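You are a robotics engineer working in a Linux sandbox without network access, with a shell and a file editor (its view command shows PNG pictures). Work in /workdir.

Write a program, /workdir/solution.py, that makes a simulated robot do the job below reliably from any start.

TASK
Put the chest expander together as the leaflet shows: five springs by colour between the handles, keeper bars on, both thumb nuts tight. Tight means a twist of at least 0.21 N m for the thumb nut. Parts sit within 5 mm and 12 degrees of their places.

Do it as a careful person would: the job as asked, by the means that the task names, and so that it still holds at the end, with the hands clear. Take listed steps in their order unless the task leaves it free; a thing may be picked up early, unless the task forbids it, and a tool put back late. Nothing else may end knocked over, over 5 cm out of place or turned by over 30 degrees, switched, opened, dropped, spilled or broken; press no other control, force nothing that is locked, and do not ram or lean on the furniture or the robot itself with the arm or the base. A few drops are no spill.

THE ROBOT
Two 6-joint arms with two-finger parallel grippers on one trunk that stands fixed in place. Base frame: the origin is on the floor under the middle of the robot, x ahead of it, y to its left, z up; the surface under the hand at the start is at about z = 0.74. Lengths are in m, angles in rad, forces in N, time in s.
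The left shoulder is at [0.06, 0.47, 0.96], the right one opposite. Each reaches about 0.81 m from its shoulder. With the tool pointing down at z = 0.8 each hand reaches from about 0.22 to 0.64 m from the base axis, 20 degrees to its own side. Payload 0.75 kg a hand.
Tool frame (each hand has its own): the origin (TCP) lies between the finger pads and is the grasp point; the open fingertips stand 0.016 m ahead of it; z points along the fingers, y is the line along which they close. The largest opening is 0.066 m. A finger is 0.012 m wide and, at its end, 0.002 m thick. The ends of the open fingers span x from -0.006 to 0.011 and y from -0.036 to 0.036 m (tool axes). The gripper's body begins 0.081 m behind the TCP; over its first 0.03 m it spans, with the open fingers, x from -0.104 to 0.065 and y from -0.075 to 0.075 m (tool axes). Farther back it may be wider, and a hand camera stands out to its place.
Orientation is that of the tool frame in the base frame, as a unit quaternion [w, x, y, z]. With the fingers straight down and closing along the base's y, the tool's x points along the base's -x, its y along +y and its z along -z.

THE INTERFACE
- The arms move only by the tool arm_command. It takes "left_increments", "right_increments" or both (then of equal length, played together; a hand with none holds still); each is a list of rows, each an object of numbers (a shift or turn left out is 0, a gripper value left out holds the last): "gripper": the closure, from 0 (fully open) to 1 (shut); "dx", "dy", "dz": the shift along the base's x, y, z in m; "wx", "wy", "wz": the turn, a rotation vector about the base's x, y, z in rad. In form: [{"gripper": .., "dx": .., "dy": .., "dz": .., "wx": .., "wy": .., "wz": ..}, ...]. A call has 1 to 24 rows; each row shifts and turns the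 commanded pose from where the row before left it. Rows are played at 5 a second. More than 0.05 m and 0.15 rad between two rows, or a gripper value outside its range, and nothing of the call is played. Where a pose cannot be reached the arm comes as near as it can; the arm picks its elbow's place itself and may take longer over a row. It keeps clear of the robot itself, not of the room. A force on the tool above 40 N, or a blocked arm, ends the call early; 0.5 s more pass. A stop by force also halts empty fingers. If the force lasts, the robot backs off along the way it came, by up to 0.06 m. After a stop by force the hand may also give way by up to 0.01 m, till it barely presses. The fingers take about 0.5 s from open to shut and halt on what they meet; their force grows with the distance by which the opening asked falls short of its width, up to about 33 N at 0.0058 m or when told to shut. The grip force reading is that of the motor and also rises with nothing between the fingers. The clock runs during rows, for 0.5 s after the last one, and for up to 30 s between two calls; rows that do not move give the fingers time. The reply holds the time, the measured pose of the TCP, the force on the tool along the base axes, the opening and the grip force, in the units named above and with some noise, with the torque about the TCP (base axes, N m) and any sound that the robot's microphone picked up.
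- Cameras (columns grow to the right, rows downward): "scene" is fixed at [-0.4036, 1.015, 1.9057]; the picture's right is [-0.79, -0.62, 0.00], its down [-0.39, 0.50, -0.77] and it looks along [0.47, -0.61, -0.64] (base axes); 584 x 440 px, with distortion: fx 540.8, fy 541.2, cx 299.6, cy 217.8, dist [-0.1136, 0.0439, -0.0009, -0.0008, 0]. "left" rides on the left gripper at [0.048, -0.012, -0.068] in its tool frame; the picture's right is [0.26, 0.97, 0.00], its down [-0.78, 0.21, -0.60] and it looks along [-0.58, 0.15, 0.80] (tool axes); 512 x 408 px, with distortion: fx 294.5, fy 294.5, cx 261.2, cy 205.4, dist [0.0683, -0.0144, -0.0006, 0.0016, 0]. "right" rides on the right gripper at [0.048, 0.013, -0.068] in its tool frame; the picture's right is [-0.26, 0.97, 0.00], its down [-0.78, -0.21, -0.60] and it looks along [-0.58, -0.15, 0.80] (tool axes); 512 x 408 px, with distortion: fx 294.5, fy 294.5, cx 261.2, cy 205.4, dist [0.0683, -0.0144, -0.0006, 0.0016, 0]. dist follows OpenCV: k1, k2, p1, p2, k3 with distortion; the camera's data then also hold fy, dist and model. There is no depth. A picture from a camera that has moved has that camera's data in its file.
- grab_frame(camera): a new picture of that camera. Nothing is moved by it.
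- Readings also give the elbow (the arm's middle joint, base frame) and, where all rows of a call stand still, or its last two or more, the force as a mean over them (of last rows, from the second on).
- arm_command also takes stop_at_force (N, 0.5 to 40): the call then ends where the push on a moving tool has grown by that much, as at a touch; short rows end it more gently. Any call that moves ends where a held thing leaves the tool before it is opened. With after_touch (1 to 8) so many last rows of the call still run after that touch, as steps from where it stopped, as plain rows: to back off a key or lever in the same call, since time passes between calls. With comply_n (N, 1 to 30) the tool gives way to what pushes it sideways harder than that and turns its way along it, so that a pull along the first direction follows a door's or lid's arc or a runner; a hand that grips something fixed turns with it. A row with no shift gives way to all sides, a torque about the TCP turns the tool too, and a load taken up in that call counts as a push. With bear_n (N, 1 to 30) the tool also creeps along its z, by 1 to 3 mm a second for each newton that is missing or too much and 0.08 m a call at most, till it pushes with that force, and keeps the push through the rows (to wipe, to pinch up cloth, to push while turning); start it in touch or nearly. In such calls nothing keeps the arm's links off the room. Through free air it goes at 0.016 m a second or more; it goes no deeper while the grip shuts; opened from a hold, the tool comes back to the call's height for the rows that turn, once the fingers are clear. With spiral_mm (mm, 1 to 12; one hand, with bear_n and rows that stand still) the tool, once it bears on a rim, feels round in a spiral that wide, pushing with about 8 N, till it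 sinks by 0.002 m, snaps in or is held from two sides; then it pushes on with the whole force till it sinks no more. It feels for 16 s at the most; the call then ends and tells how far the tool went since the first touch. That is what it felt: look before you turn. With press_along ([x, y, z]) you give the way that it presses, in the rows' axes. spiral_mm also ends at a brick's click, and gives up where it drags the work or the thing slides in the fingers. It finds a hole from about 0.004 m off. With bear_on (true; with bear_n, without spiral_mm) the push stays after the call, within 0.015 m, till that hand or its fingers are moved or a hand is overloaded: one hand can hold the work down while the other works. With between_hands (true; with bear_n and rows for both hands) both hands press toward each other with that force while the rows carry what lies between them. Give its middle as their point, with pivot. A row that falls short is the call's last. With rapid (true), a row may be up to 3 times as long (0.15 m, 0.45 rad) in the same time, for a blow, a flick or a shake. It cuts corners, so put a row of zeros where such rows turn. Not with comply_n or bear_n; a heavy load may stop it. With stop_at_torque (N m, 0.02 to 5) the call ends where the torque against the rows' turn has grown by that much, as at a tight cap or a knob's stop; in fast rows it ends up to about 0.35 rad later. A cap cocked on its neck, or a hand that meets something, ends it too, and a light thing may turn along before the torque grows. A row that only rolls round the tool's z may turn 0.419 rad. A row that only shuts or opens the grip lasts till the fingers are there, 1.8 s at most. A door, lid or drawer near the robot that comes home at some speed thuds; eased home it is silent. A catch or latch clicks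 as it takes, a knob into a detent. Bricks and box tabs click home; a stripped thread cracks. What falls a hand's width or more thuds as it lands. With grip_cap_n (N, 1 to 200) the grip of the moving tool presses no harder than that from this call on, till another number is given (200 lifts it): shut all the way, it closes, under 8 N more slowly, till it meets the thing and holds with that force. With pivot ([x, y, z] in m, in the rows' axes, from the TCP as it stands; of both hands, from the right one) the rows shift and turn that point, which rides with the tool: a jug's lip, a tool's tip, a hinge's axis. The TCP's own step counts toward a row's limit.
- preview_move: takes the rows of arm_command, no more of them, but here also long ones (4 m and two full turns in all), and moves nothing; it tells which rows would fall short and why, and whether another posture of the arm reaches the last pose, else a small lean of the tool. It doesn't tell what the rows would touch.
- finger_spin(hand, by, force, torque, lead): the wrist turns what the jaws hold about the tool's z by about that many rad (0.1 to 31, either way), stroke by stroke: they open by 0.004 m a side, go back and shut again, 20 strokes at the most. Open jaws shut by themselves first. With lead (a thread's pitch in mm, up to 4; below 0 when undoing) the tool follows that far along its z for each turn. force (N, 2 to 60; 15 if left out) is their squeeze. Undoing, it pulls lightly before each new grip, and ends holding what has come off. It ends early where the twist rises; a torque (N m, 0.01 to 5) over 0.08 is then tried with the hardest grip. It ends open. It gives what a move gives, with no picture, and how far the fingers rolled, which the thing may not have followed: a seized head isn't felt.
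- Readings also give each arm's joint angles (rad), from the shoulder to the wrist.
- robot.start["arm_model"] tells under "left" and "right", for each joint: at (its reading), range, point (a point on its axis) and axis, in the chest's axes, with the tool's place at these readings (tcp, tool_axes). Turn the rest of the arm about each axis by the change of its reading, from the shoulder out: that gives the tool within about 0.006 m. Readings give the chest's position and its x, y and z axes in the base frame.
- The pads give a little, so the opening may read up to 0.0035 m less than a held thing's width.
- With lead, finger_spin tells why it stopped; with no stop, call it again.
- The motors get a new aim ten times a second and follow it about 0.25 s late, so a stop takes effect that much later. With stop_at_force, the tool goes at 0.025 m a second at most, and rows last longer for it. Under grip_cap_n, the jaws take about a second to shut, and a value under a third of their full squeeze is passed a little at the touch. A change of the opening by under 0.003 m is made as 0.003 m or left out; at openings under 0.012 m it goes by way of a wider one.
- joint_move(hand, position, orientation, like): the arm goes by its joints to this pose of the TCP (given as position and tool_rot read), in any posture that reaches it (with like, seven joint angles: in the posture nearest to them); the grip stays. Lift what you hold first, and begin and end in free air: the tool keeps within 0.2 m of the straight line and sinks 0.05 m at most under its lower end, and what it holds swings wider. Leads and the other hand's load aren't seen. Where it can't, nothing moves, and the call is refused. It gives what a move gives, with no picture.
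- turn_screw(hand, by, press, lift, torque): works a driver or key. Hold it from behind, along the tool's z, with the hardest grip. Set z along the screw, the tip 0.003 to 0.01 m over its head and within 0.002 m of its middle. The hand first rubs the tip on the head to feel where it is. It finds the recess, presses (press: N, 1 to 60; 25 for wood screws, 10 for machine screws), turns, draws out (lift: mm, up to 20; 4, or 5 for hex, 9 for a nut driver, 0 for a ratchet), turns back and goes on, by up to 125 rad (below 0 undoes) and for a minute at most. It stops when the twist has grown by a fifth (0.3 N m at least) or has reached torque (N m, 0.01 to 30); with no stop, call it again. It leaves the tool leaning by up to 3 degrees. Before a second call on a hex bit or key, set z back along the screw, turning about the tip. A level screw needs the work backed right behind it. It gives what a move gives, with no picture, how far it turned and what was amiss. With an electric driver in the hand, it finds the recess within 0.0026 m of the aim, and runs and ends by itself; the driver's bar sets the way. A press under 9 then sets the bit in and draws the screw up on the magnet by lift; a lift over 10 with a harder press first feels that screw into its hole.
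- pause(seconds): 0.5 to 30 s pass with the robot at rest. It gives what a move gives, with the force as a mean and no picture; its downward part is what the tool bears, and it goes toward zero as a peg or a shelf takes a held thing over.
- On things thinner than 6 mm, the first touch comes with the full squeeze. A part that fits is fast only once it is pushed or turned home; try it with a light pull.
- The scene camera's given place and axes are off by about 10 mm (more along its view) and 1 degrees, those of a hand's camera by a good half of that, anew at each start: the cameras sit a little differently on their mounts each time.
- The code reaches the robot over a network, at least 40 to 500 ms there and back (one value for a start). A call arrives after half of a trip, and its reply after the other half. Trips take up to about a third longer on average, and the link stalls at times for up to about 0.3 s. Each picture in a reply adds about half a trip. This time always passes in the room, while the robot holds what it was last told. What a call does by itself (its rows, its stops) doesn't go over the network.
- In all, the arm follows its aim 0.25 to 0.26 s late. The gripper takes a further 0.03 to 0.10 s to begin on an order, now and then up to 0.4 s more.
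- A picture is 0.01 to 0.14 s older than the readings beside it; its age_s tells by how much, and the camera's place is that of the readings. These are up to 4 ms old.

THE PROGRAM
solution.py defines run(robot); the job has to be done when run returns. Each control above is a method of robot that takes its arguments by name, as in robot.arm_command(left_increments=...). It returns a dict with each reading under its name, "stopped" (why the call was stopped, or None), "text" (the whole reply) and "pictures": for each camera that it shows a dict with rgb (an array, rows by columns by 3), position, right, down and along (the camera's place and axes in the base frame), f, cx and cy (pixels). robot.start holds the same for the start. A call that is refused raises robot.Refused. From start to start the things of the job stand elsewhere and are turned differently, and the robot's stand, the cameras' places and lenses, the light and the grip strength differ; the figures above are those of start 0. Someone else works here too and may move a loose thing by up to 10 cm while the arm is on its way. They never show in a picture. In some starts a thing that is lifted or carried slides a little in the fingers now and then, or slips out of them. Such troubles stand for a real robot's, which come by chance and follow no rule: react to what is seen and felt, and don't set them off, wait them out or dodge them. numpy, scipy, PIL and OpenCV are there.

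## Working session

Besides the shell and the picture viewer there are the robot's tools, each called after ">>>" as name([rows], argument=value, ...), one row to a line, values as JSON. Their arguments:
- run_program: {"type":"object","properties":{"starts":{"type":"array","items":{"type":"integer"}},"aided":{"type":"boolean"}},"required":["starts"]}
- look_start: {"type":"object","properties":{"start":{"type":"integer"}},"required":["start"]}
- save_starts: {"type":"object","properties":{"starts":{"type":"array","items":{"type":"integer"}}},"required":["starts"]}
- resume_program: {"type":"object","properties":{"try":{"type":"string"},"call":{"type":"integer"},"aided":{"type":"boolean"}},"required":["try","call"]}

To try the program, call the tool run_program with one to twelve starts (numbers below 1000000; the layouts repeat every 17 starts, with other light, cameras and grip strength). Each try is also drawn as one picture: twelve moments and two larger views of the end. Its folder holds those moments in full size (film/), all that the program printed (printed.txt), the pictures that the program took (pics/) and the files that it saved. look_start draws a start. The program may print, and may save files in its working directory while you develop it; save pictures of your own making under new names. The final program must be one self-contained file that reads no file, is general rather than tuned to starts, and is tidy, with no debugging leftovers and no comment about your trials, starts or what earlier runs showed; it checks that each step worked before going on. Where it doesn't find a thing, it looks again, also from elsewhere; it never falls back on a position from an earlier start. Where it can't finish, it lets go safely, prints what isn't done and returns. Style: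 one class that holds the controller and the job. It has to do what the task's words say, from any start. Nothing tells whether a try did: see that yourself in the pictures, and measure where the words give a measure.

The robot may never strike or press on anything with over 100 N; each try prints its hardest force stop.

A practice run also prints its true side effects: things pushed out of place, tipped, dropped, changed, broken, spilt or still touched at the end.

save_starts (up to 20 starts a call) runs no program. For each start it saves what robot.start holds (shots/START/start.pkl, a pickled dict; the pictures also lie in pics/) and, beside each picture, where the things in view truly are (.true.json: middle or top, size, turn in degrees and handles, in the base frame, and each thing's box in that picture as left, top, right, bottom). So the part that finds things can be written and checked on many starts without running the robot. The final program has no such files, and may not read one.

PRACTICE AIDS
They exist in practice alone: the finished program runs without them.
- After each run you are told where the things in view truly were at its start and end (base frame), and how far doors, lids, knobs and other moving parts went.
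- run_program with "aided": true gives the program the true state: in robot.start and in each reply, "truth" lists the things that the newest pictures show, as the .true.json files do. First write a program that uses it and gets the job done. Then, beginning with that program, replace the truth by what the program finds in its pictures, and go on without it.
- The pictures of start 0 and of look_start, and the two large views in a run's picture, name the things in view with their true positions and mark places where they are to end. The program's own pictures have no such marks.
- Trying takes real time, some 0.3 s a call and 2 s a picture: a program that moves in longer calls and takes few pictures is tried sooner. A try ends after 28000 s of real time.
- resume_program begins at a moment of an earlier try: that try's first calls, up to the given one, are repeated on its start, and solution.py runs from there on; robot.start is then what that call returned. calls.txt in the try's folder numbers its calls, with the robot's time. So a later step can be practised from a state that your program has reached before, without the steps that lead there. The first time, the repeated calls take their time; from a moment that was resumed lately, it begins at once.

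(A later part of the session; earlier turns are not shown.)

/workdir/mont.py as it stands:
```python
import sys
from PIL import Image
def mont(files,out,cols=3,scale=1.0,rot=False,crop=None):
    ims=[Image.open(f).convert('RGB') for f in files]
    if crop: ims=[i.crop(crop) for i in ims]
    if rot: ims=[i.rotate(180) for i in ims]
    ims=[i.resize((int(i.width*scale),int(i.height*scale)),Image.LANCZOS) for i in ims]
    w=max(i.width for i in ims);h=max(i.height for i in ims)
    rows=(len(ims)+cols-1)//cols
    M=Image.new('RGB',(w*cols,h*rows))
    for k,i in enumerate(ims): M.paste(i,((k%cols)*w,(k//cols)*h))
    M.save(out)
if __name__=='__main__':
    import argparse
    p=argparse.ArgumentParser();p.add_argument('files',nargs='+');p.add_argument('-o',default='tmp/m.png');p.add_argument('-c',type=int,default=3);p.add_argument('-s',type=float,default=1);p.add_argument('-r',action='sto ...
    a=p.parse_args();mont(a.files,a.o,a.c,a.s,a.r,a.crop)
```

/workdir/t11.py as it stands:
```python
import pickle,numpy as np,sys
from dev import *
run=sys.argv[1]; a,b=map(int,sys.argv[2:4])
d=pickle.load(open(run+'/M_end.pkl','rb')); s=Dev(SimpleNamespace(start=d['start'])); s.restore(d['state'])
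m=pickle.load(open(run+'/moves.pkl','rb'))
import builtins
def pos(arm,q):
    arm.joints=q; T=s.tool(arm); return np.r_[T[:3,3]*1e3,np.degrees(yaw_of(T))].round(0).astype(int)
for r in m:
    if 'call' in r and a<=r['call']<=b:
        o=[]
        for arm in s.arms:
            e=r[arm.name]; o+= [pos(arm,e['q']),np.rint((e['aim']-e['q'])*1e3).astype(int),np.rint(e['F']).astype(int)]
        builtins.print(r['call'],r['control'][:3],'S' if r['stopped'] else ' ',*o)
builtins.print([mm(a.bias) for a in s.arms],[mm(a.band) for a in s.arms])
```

```bash
cd /workdir; grep -v "STEP\|MARK\|^   L" runs/024_start28/log.txt | cut -c1-130 | tail -n +50 | grep -v "held\|laid" | sed -n '1,200p' | awk '!/second handle|gripped handle/' | head -70; python3 mont.py runs/024_start19/L07{07,11,43}.jpg runs/024_start19/L0838.jpg runs/024_start28/L0{107,114,124}.jpg  -c 4 -s 0.9 2>&1 | tail -1; ls runs/024_start28/L01[0-2]*.jpg
```

```text
327 lies handle [ 2.4  0.9 -0.  -0.  -0.   2.2]
358 lies handle [ 1.5  1.4 -0.  -0.1 -0.   1.8]
386 lies handle [ 0.2  2.3 -0.  -0.1 -0.   2.1]
420 lies handle [-2.   0.5  0.2 -0.3  0.   0.2]
445 lies handle [ 1.3 -0.2 -0.1 -0.  -0.1  0.9]
481 lies handle [ 1.4  1.5 -0.1 -0.   0.   1.3]
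510 lies handle [ 1.3  1.9 -0.1 -0.   0.   1.3]
545 lies handle [ 2.   0.7 -0.1 -0.   0.   0.9]
572 lies handle [ 1.3  0.9 -0.  -0.  -0.   1. ]
599 lies handle [ 1.1  0.8 -0.  -0.  -0.   1.4]
623 lies handle [ 0.6  1.2 -0.  -0.   0.   1.4]
654 lies handle [ 1.7  1.2 -0.  -0.  -0.   1.2]
681 lies handle [ 1.6  0.8 -0.  -0.1  0.   0.8]
709 lies handle [ 1.1  1.3  0.  -0.1  0.1  1.5]
737 lies handle [ 2.9  0.8  0.  -0.1 -0.   1.8]
768 lies handle [ 1.   1.3 -0.  -0.  -0.   1.9]
797 lies handle [ 1.   1.7  0.  -0.1 -0.   1.5]
822 lies handle [ 2.   1.1 -0.  -0.  -0.   1.1]
856 lies handle [ 1.4  1.2 -0.  -0.  -0.   1.3]
887 lies handle [ 1.9  0.8  0.  -0.1  0.   1.1]
912 lies handle [ 1.2  0.7 -0.  -0.  -0.   0.9]
936 lies handle [ 1.9  0.6  0.  -0.   0.   1. ]
962 lies handle [ 1.   1.3 -0.  -0.  -0.   1.2]
991 lies handle [ 2.1  2.1 -0.  -0.  -0.   1.8]
1014 lies handle [ 1.5 -0.3  0.  -0.1 -0.   0.3]
1037 lies handle [ 1.2  0.8 -0.  -0.  -0.   1.2]
1066 lies handle [ 0.7  0.5 -0.  -0.1 -0.1  0.9]
Next: fetching the left keeper bar
1066 stopover keeper bar left [588. 548. 740.  -0.  -0. -90.] 0 0.28
1077 gripped keeper bar 0.0 [ 0.4 -1.  -3.   0.4 -0.1 -0.1]
Trouble: the fingers missed it
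Next: fetching the left keeper bar
1080 stopover keeper bar left [588. 548. 740.  -0.  -0. -90.] 0 0.28
Trouble: the left hand cannot reach [0.72 0.41 0.79]
Next: fetching the left keeper bar
Trouble: a keeper bar is out of reach
Next: fetching the left keeper bar
Trouble: a keeper bar is out of reach
Next: fetching the left keeper bar
Trouble: a keeper bar is out of reach
Next: fetching the left keeper bar
Trouble: a keeper bar is out of reach
Next: fetching the left keeper bar
Trouble: a keeper bar is out of reach
Next: fetching the left keeper bar
Trouble: a keeper bar is out of reach
Next: fetching the left keeper bar
1093 stopover keeper bar left [588. 548. 740.  -0.  -0. -90.] 0 0.28
Trouble: the left hand cannot reach [0.72 0.41 0.79]
Next: fetching the left keeper bar
Trouble: a keeper bar is out of reach
Not done: fetching the left keeper bar, fetching the right keeper bar, fetching the right thumb nut, spring 3 (red spring), spring
FileNotFoundError: [Errno 2] No such file or directory: 'runs/024_start28/L0107.jpg'
runs/024_start28/L0102.jpg
runs/024_start28/L0114.jpg
runs/024_start28/L0117.jpg
runs/024_start28/L0124.jpg
runs/024_start28/L0128.jpg
```

```bash
cd /workdir; grep -A28 "^254 \|^250 gripped" runs/024_start28/log.txt | head -24 | cut -c1-140; python3 t11.py runs/024_start28 250 264; python3 mont.py runs/024_start19/L07{07,11,43}.jpg runs/024_start28/L0{253,256,264}.jpg  -c 3 2>&1 | tail -1; ls runs/024_start28/L02[56]*.jpg
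```

```text
250 gripped handle 23.2 [-0.6  0.7  0.3 -0.3 -0.1  0. ]
   L253 r ok *ha86/0/1
253 held handle 23.2 [ 1.1  0.1 -0.3 -0.   0.6 -0.1]
   L255 l ok *ha-- *ha91/0/2
258 laid handle [ 0.5 -0.1  2.8 -0.3  0.3 -0. ] [6.1, 5.1, -3.4]
   L264 r ok *ha95/0/2 ye83/0/1
264 lies handle [ 1.7  0.6 -0.  -0.  -0.   1.2]
MARK 264 264 t 308.1
STEP t 308 wall 267
Next: the second handle
   L267 r ok *ha94/0/1 bl73/0/1 ye89/0/0
   L270 r ok *ha94/0/1
278 gripped handle 23.2 [ 0.2  0.4 -0.8 -0.2  0.   0.2]
   L281 r ok *ha90/0/1
281 held handle 23.2 [ 0.3  0.   0.9 -0.   0.6 -0.1]
   L283 l ok *ha-- *ha91/0/1
286 laid handle [0.4 0.4 3.8 0.4 0.4 0. ] [4.1, 4.5, -1.6]
   L292 r ok *ha94/1/2 bl74/0/1 ye85/0/0
292 lies handle [ 2.2  1.9 -0.  -0.1 -0.1  1.9]
MARK 292 292 t 332.5
STEP t 332 wall 288
Next: the second handle
   L295 r ok *ha94/0/1 bl75/0/1 ye89/0/0
   L298 r ok *ha94/0/1
250 arm   [473 183 860  86] [ -3 -16  -8   7  -4  -5] [0 0 0] [ 478 -110  759  178] [  1 -12  -6   2   0   1] [-1 -1  3]
251 arm   [473 183 860  86] [ -3 -16  -8   7  -4  -5] [0 1 0] [ 479 -110  763  178] [  1 -39  -5   0   1   5] [14 11 -7]
252 pau   [473 183 860  86] [ -3 -16  -8   7  -4  -5] [0 0 2] [ 479 -110  763  178] [  1 -39  -6   0   1   5] [13 11 -6]
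254 pau   [473 183 860  86] [ -3 -16  -8   7  -4  -5] [-1  0  0] [ 479 -110  764  178] [  1 -38  -6   0   1   5] [13 10 -6]
256 arm   [473 183 860  86] [ -3 -16  -8   7  -4  -5] [1 1 0] [ 481 -113  762  176] [  1  -7 -12  -3   7   8] [1 2 2]
257 arm   [473 183 860  86] [ -3 -16  -8   7  -4  -5] [1 0 0] [ 480 -114  762  176] [  1 -24  -7   0  -3  -2] [ 3  2 -2]
258 arm   [473 183 860  86] [ -3 -16  -8   7  -4  -5] [ 0  0 -1] [ 481 -113  762  176] [  1 -24  -7   0   0  -2] [ 6  5 -3]
259 arm   [473 183 860  86] [ -3 -16  -8   7  -4  -5] [0 1 0] [ 480 -113  762  176] [  1 -24  -7  -2   0   2] [ 6  6 -2]
260 arm   [473 183 860  86] [ -3 -16  -8   7  -4  -5] [0 0 0] [ 481 -112  792  176] [  1 -45  -3   0  -9   2] [-1 -1 -5]
261 arm   [473 183 860  86] [ -3 -16  -8   7  -4  -5] [0 1 0] [ 483 -112  794  176] [  1 -42  -3   2  -5   2] [ 7  6 -4]
262 arm   [473 183 860  86] [ -3 -16  -8   7  -4  -5] [0 0 0] [ 482 -111  834  176] [  1 -43  -7  -3  -8   0] [ 0  0 -5]
263 pau   [473 183 860  86] [ -3 -16  -8   7  -4  -5] [0 0 0] [ 484 -111  837  176] [  1 -38  -7  -1  -3   0] [ 8  7 -4]
[array([  0.8,  -6.3, -11.6,  -1.1,   1.3,  -4.6]), array([ 1. , -3.7, -7.3, -1.3, -0.1, -2.2])] [array([ 5.7, 12.8,  7.3,  2.9,  2.3,  4.1]), array([ 6.6, 15.8,  7.9,  2.9,  1.3,  4.5])]
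FileNotFoundError: [Errno 2] No such file or directory: 'runs/024_start28/L0256.jpg'
runs/024_start28/L0253.jpg
runs/024_start28/L0255.jpg
runs/024_start28/L0264.jpg
runs/024_start28/L0267.jpg
```

```bash
cd /workdir; python3 mont.py runs/024_start19/L07{07,11,43}.jpg runs/024_start28/L0{253,255,264}.jpg  -c 3
```

```text
(no output)
```

View /workdir/tmp/m.png

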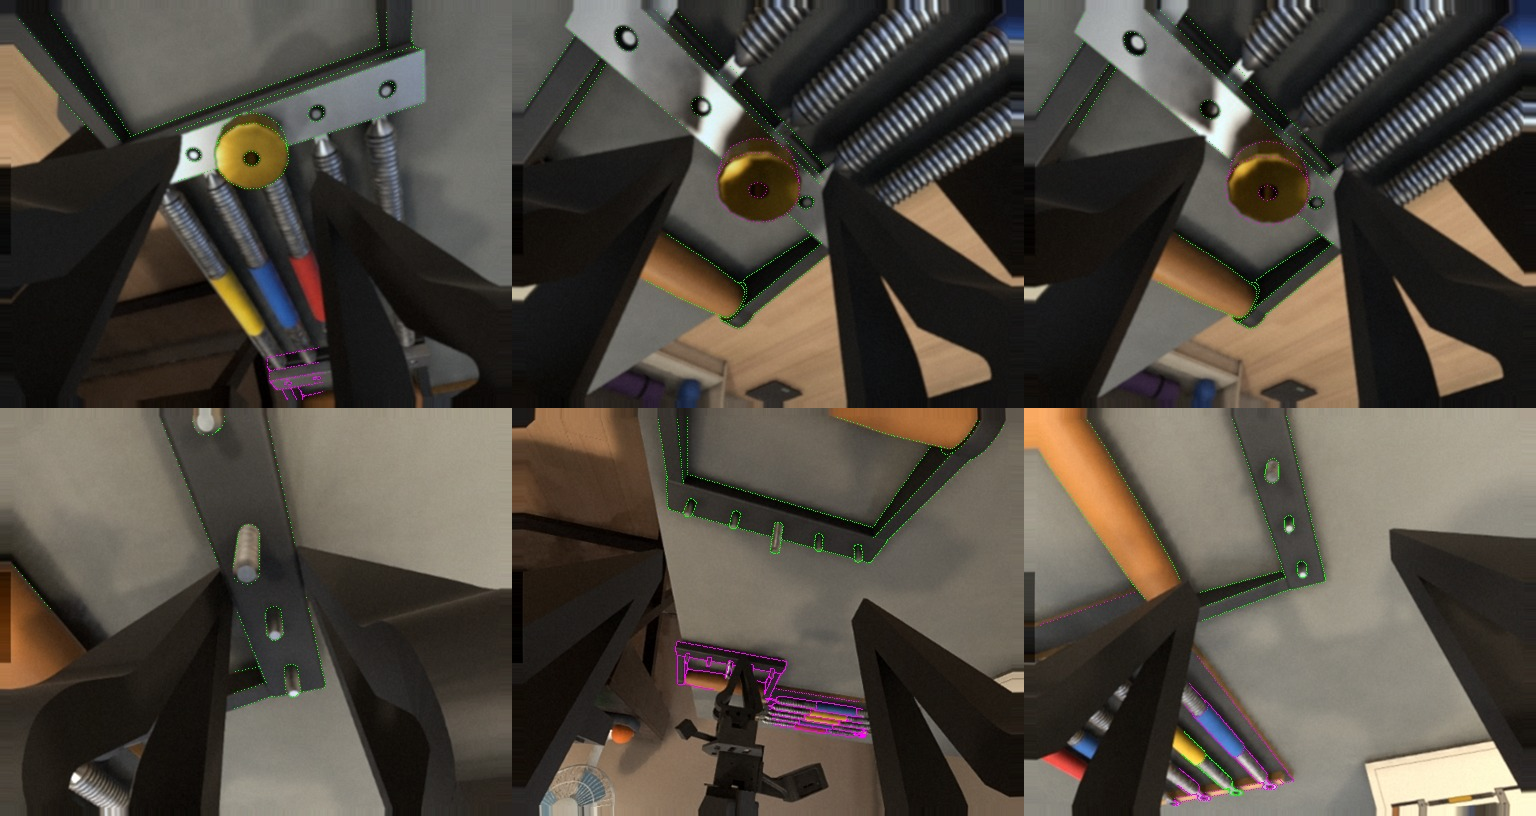

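```bash
cd /workdir; python3 mont.py runs/024_start{27,28,16,23}/map.png runs/022_start{10,11}/map.png -c 3 -o tmp/a.png; python3 mont.py runs/024_start27/L00{10,19,22}.jpg -c 3 -s 0.88 -o tmp/b.png;  python3 mont.py tmp/a.png tmp/b.png -c 1; python3 t11.py runs/024_start28 1069 1078 | cut -c1-80; grep -A8 "^1066 stopover" runs/024_start28/log.txt | cut -c1-120
```

```text
1069 pau   [704 410 846 -87] [ -4 -12 -16  -3  -2   8] [-20   2   0] [ 481 -111 
1071 arm   [705 411 791 -87] [  7  -9 -12  -3   0   9] [-2  1  3] [ 481 -111  84
1072 pau   [705 409 791 -87] [  5  -9 -12  -3   2   9] [-1  1  3] [ 481 -111  84
1074 arm   [704 408 790 -87] [  3 -10 -13  -2   2   6] [1 0 4] [ 481 -111  841  
1075 arm   [705 408 773 -87] [ -5  -7 -27   0   2   4] [-19   3   3] [ 482 -111 
1076 arm   [705 409 770 -86] [  2 -20 -10  -5   1   7] [10  0  0] [ 482 -111  84
1077 arm   [705 409 773 -86] [  2 -15 -12  -5  -3   7] [-1  0  2] [ 482 -111  84
1078 arm   [705 409 772 -86] [  2 -16 -12  -5  -3   7] [-8  1  1] [ 482 -111  84
[array([  0.8,  -6.3, -11.6,  -1.1,   1.3,  -4.6]), array([ 1. , -3.7, -7.3, -1.
1066 stopover keeper bar left [588. 548. 740.  -0.  -0. -90.] 0 0.28
   L1070 l ok *ke99/0/1 ke78/0/1
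   L1073 l ok *ke97/0/1 ke84/0/1
1077 gripped keeper bar 0.0 [ 0.4 -1.  -3.   0.4 -0.1 -0.1]
Trouble: the fingers missed it
MARK 1078 1078 t 1018.8
STEP t 1019 wall 945
Next: fetching the left keeper bar
1080 stopover keeper bar left [588. 548. 740.  -0.  -0. -90.] 0 0.28
```

View /workdir/tmp/m.png

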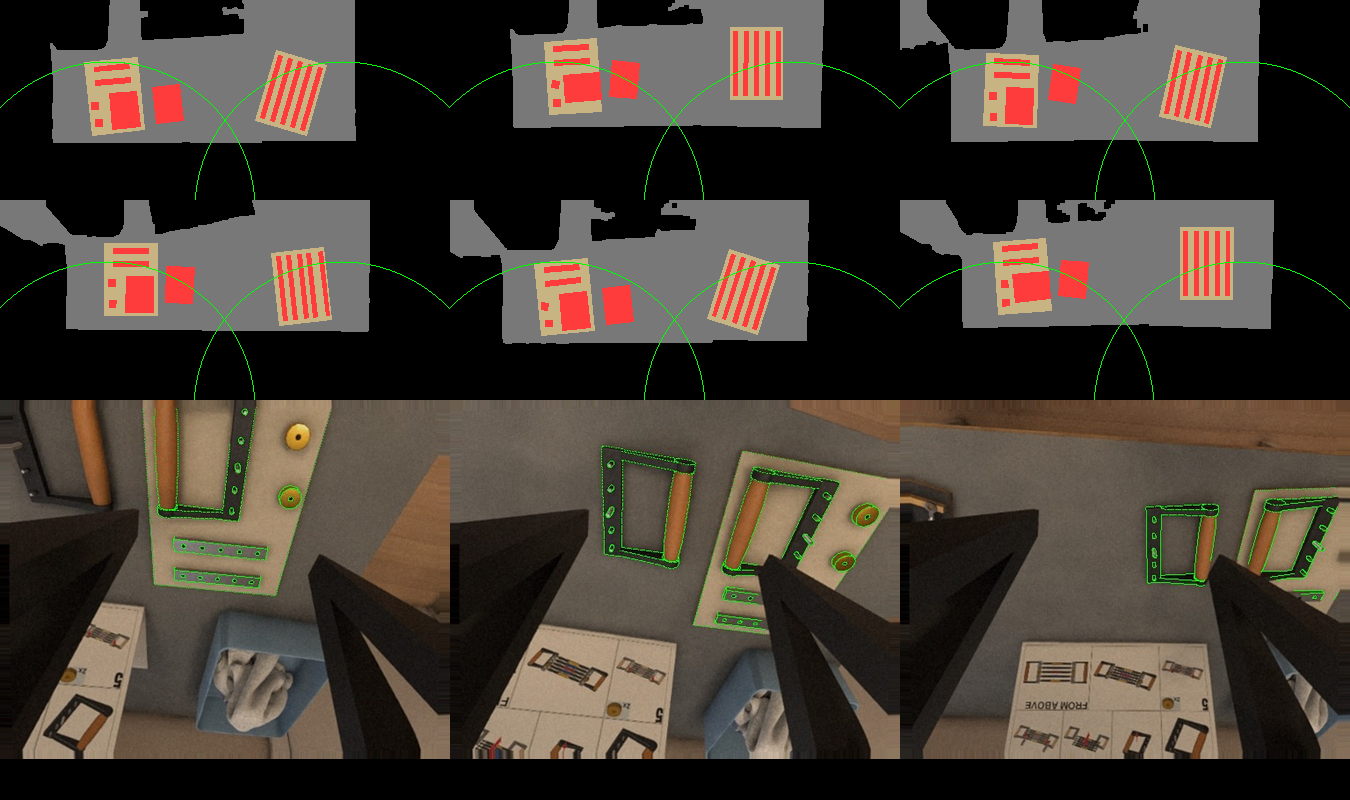

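```bash
cd /workdir; for k in 16 23 26; do echo == $k; grep -v "STEP\|MARK\|^   L" runs/024_start$k/log.txt | sed -n '/running down/,$p' | grep -E "Next|Trouble|square|skew|tightened|STOP|rejected" | sed -E 's/thumb nut //; s/(tightened [0-9.]{5})[0-9]* \[.*/\1/; s/stopped in //; s/; the comm.*//' | cut -c1-70 | tr '\n' '|' | sed 's/|Next/\nNext/g' | cut -c1-420; done
```

```text
== 16
Next: running down the left thumb nut|  STOP 797 row 7 (left hand): the torque grew by the amount asked|813 square -2.6 -5.7 3.6
Next: tightening the left thumb nut|851 skew -5.4 -6.5 [ 2.3 -0.2 22.2]|856 skew -3.8 -3.6 [ 2.2 -0.1 22.3]|861 skew -1.8 0.8 [ 2.3 -0.1 22.2]|866 skew -1.6 1.0 [ 2.2 -0.1 22.2]|871 skew -1.5 1.6 [ 2.7 -0.2 21.6]|902 tightened 0.130|920 square 6.1 5.1 3.8|Trouble: the expander is out of square
Next: tightening the left thumb nut|957 skew 2.8 2.2 [ 3.1 -0.3 19.8]|962 skew 1.3 0.2 [ 2.8 -0.1 20.3]|967 skew -4.0 -5.1 [ 2.7 -0.1 20.4]|984 tightened 0.130|1002 square -2.3 -7.2 3.6
Next: putting on the right thumb nut
Next: running down the right thumb nut|  STOP 1295 row 15 (right hand): the torque grew by the amount asked|1310 square 0.9 -3.3 4.1
Next: tightening the right thumb nut|1370 tightened 0.126|1387 square -3.6 -5.1 1.7|Trouble: the expander is out of square
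Next: tightening the right thumb nut|1432 square -3.6 -5.1 1.2
Next: tightening the left thumb nut|1464 skew -7.1 -6.4 [ 0.6 -0.6 22.6]|1469 skew -6.8 -5.4 [ 0.8 -0.6 22.4]|1474 skew -6.9 -5.4 [ 0.6 -0.6 22.6]|1479 skew -7.3 -5.7 [ 0.7 -0.6 22.6]|1484 skew -7.1 -3.1 [ 0.6 -0.6 22.6]|1503 tightened 0.130|1521 square -6.1 -4.3 3.3|Trouble: the expander is out of square
Next: tightening the left thumb nut|1556 skew -7.2 -6.3 [ 1.6 -0.6 21.5]|1561 skew -7.5 -5.6 [ 1.  -0.4 22.5]|1566 skew -7.0 -3.9 [ 1.5 -0.6 21.6]|1571 skew -6.8 -1.3 [ 1.5 -0.6 21.6]|1576 skew -6.5 -0.5 [ 1.5 -0.6 21.6]|1594 tightened 0.130|1612 square -3.0 2.6 2.6
Next: tightening the right thumb nut|1674 tightened 0.126|1691 square -0.6 -3.6 1.3|
== 23
Next: running down the left thumb nut|  STOP 849 row 10 (left hand): the torque grew by the amount asked|865 square 14.1 7.3 2.7
Next: tightening the left thumb nut|903 skew 11.0 7.7 [ 3.3  0.2 22. ]|908 skew 5.6 1.6 [ 3.7  0.  21.5]|913 skew 1.0 -3.6 [ 3.8 -0.  21.3]|934 tightened 0.122|952 square -2.4 -7.2 3.7
Next: putting on the right thumb nut
Next: running down the right thumb nut|Trouble: the fingers do not get to it
Next: running down the right thumb nut|  STOP 1174 row 11 (right hand): the torque grew by the amount asked|1189 square -3.4 -4.5 3.8
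Next: tightening the right thumb nut|1231 square -1.9 -3.7 2.7
Next: tightening the left thumb nut|1265 skew -0.2 1.3 [ 1.7 -0.2 21. ]|1287 tightened 0.122|1305 square -2.9 -3.4 5.2
Next: tightening the right thumb nut|1383 tightened 0.159|1401 square -2.6 -5.2 2.7|Trouble: the expander is out of square
Next: tightening the right thumb nut|1445 square -2.8 -4.8 2.6
Next: tightening the left thumb nut|1477 skew -4.6 -2.5 [ 1.1 -0.3 21.4]|1482 skew -3.5 -1.2 [ 1.  -0.1 21.6]|1487 skew -1.6 2.0 [ 1.  -0.3 21.4]|1492 skew -0.9 2.7 [ 1.2 -0.3 21.2]|1516 tightened 0.122|1534 square -1.2 -1.8 4.0|
== 26
Next: running down the left thumb nut|  STOP 791 row 13 (left hand): the torque grew by the amount asked|806 square 4.4 3.7 3.2
Next: tightening the left thumb nut|845 skew 0.7 -0.2 [ 3.   0.1 20.2]|877 tightened 0.120|894 square 4.1 2.4 3.8|Trouble: the expander is out of square
Next: tightening the left thumb nut|927 skew -1.1 -2.0 [ 3.6  0.  20.7]|932 skew -2.2 -3.0 [ 3.6  0.  20.6]|952 tightened 0.120|970 square 2.0 0.2 3.9
Next: putting on the right thumb nut|  STOP 982 row 4 (right hand): the held thing left the tool|Trouble: row 4 (right hand): the held thing left the tool
Next: putting on the right thumb nut
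Next: running down the right thumb nut|1098 square 4.1 2.5 2.9
Next: tightening the right thumb nut|1212 tightened 0.154|1231 square 1.6 1.2 1.0|Trouble: it does not get tight
Next: running down the right thumb nut|1294 square -0.8 -0.8 2.0
Next: tightening the right thumb nut|1406 tightened 0.154|1425 square 0.9 0.4 1.3|Trouble: it does not get tight|
```

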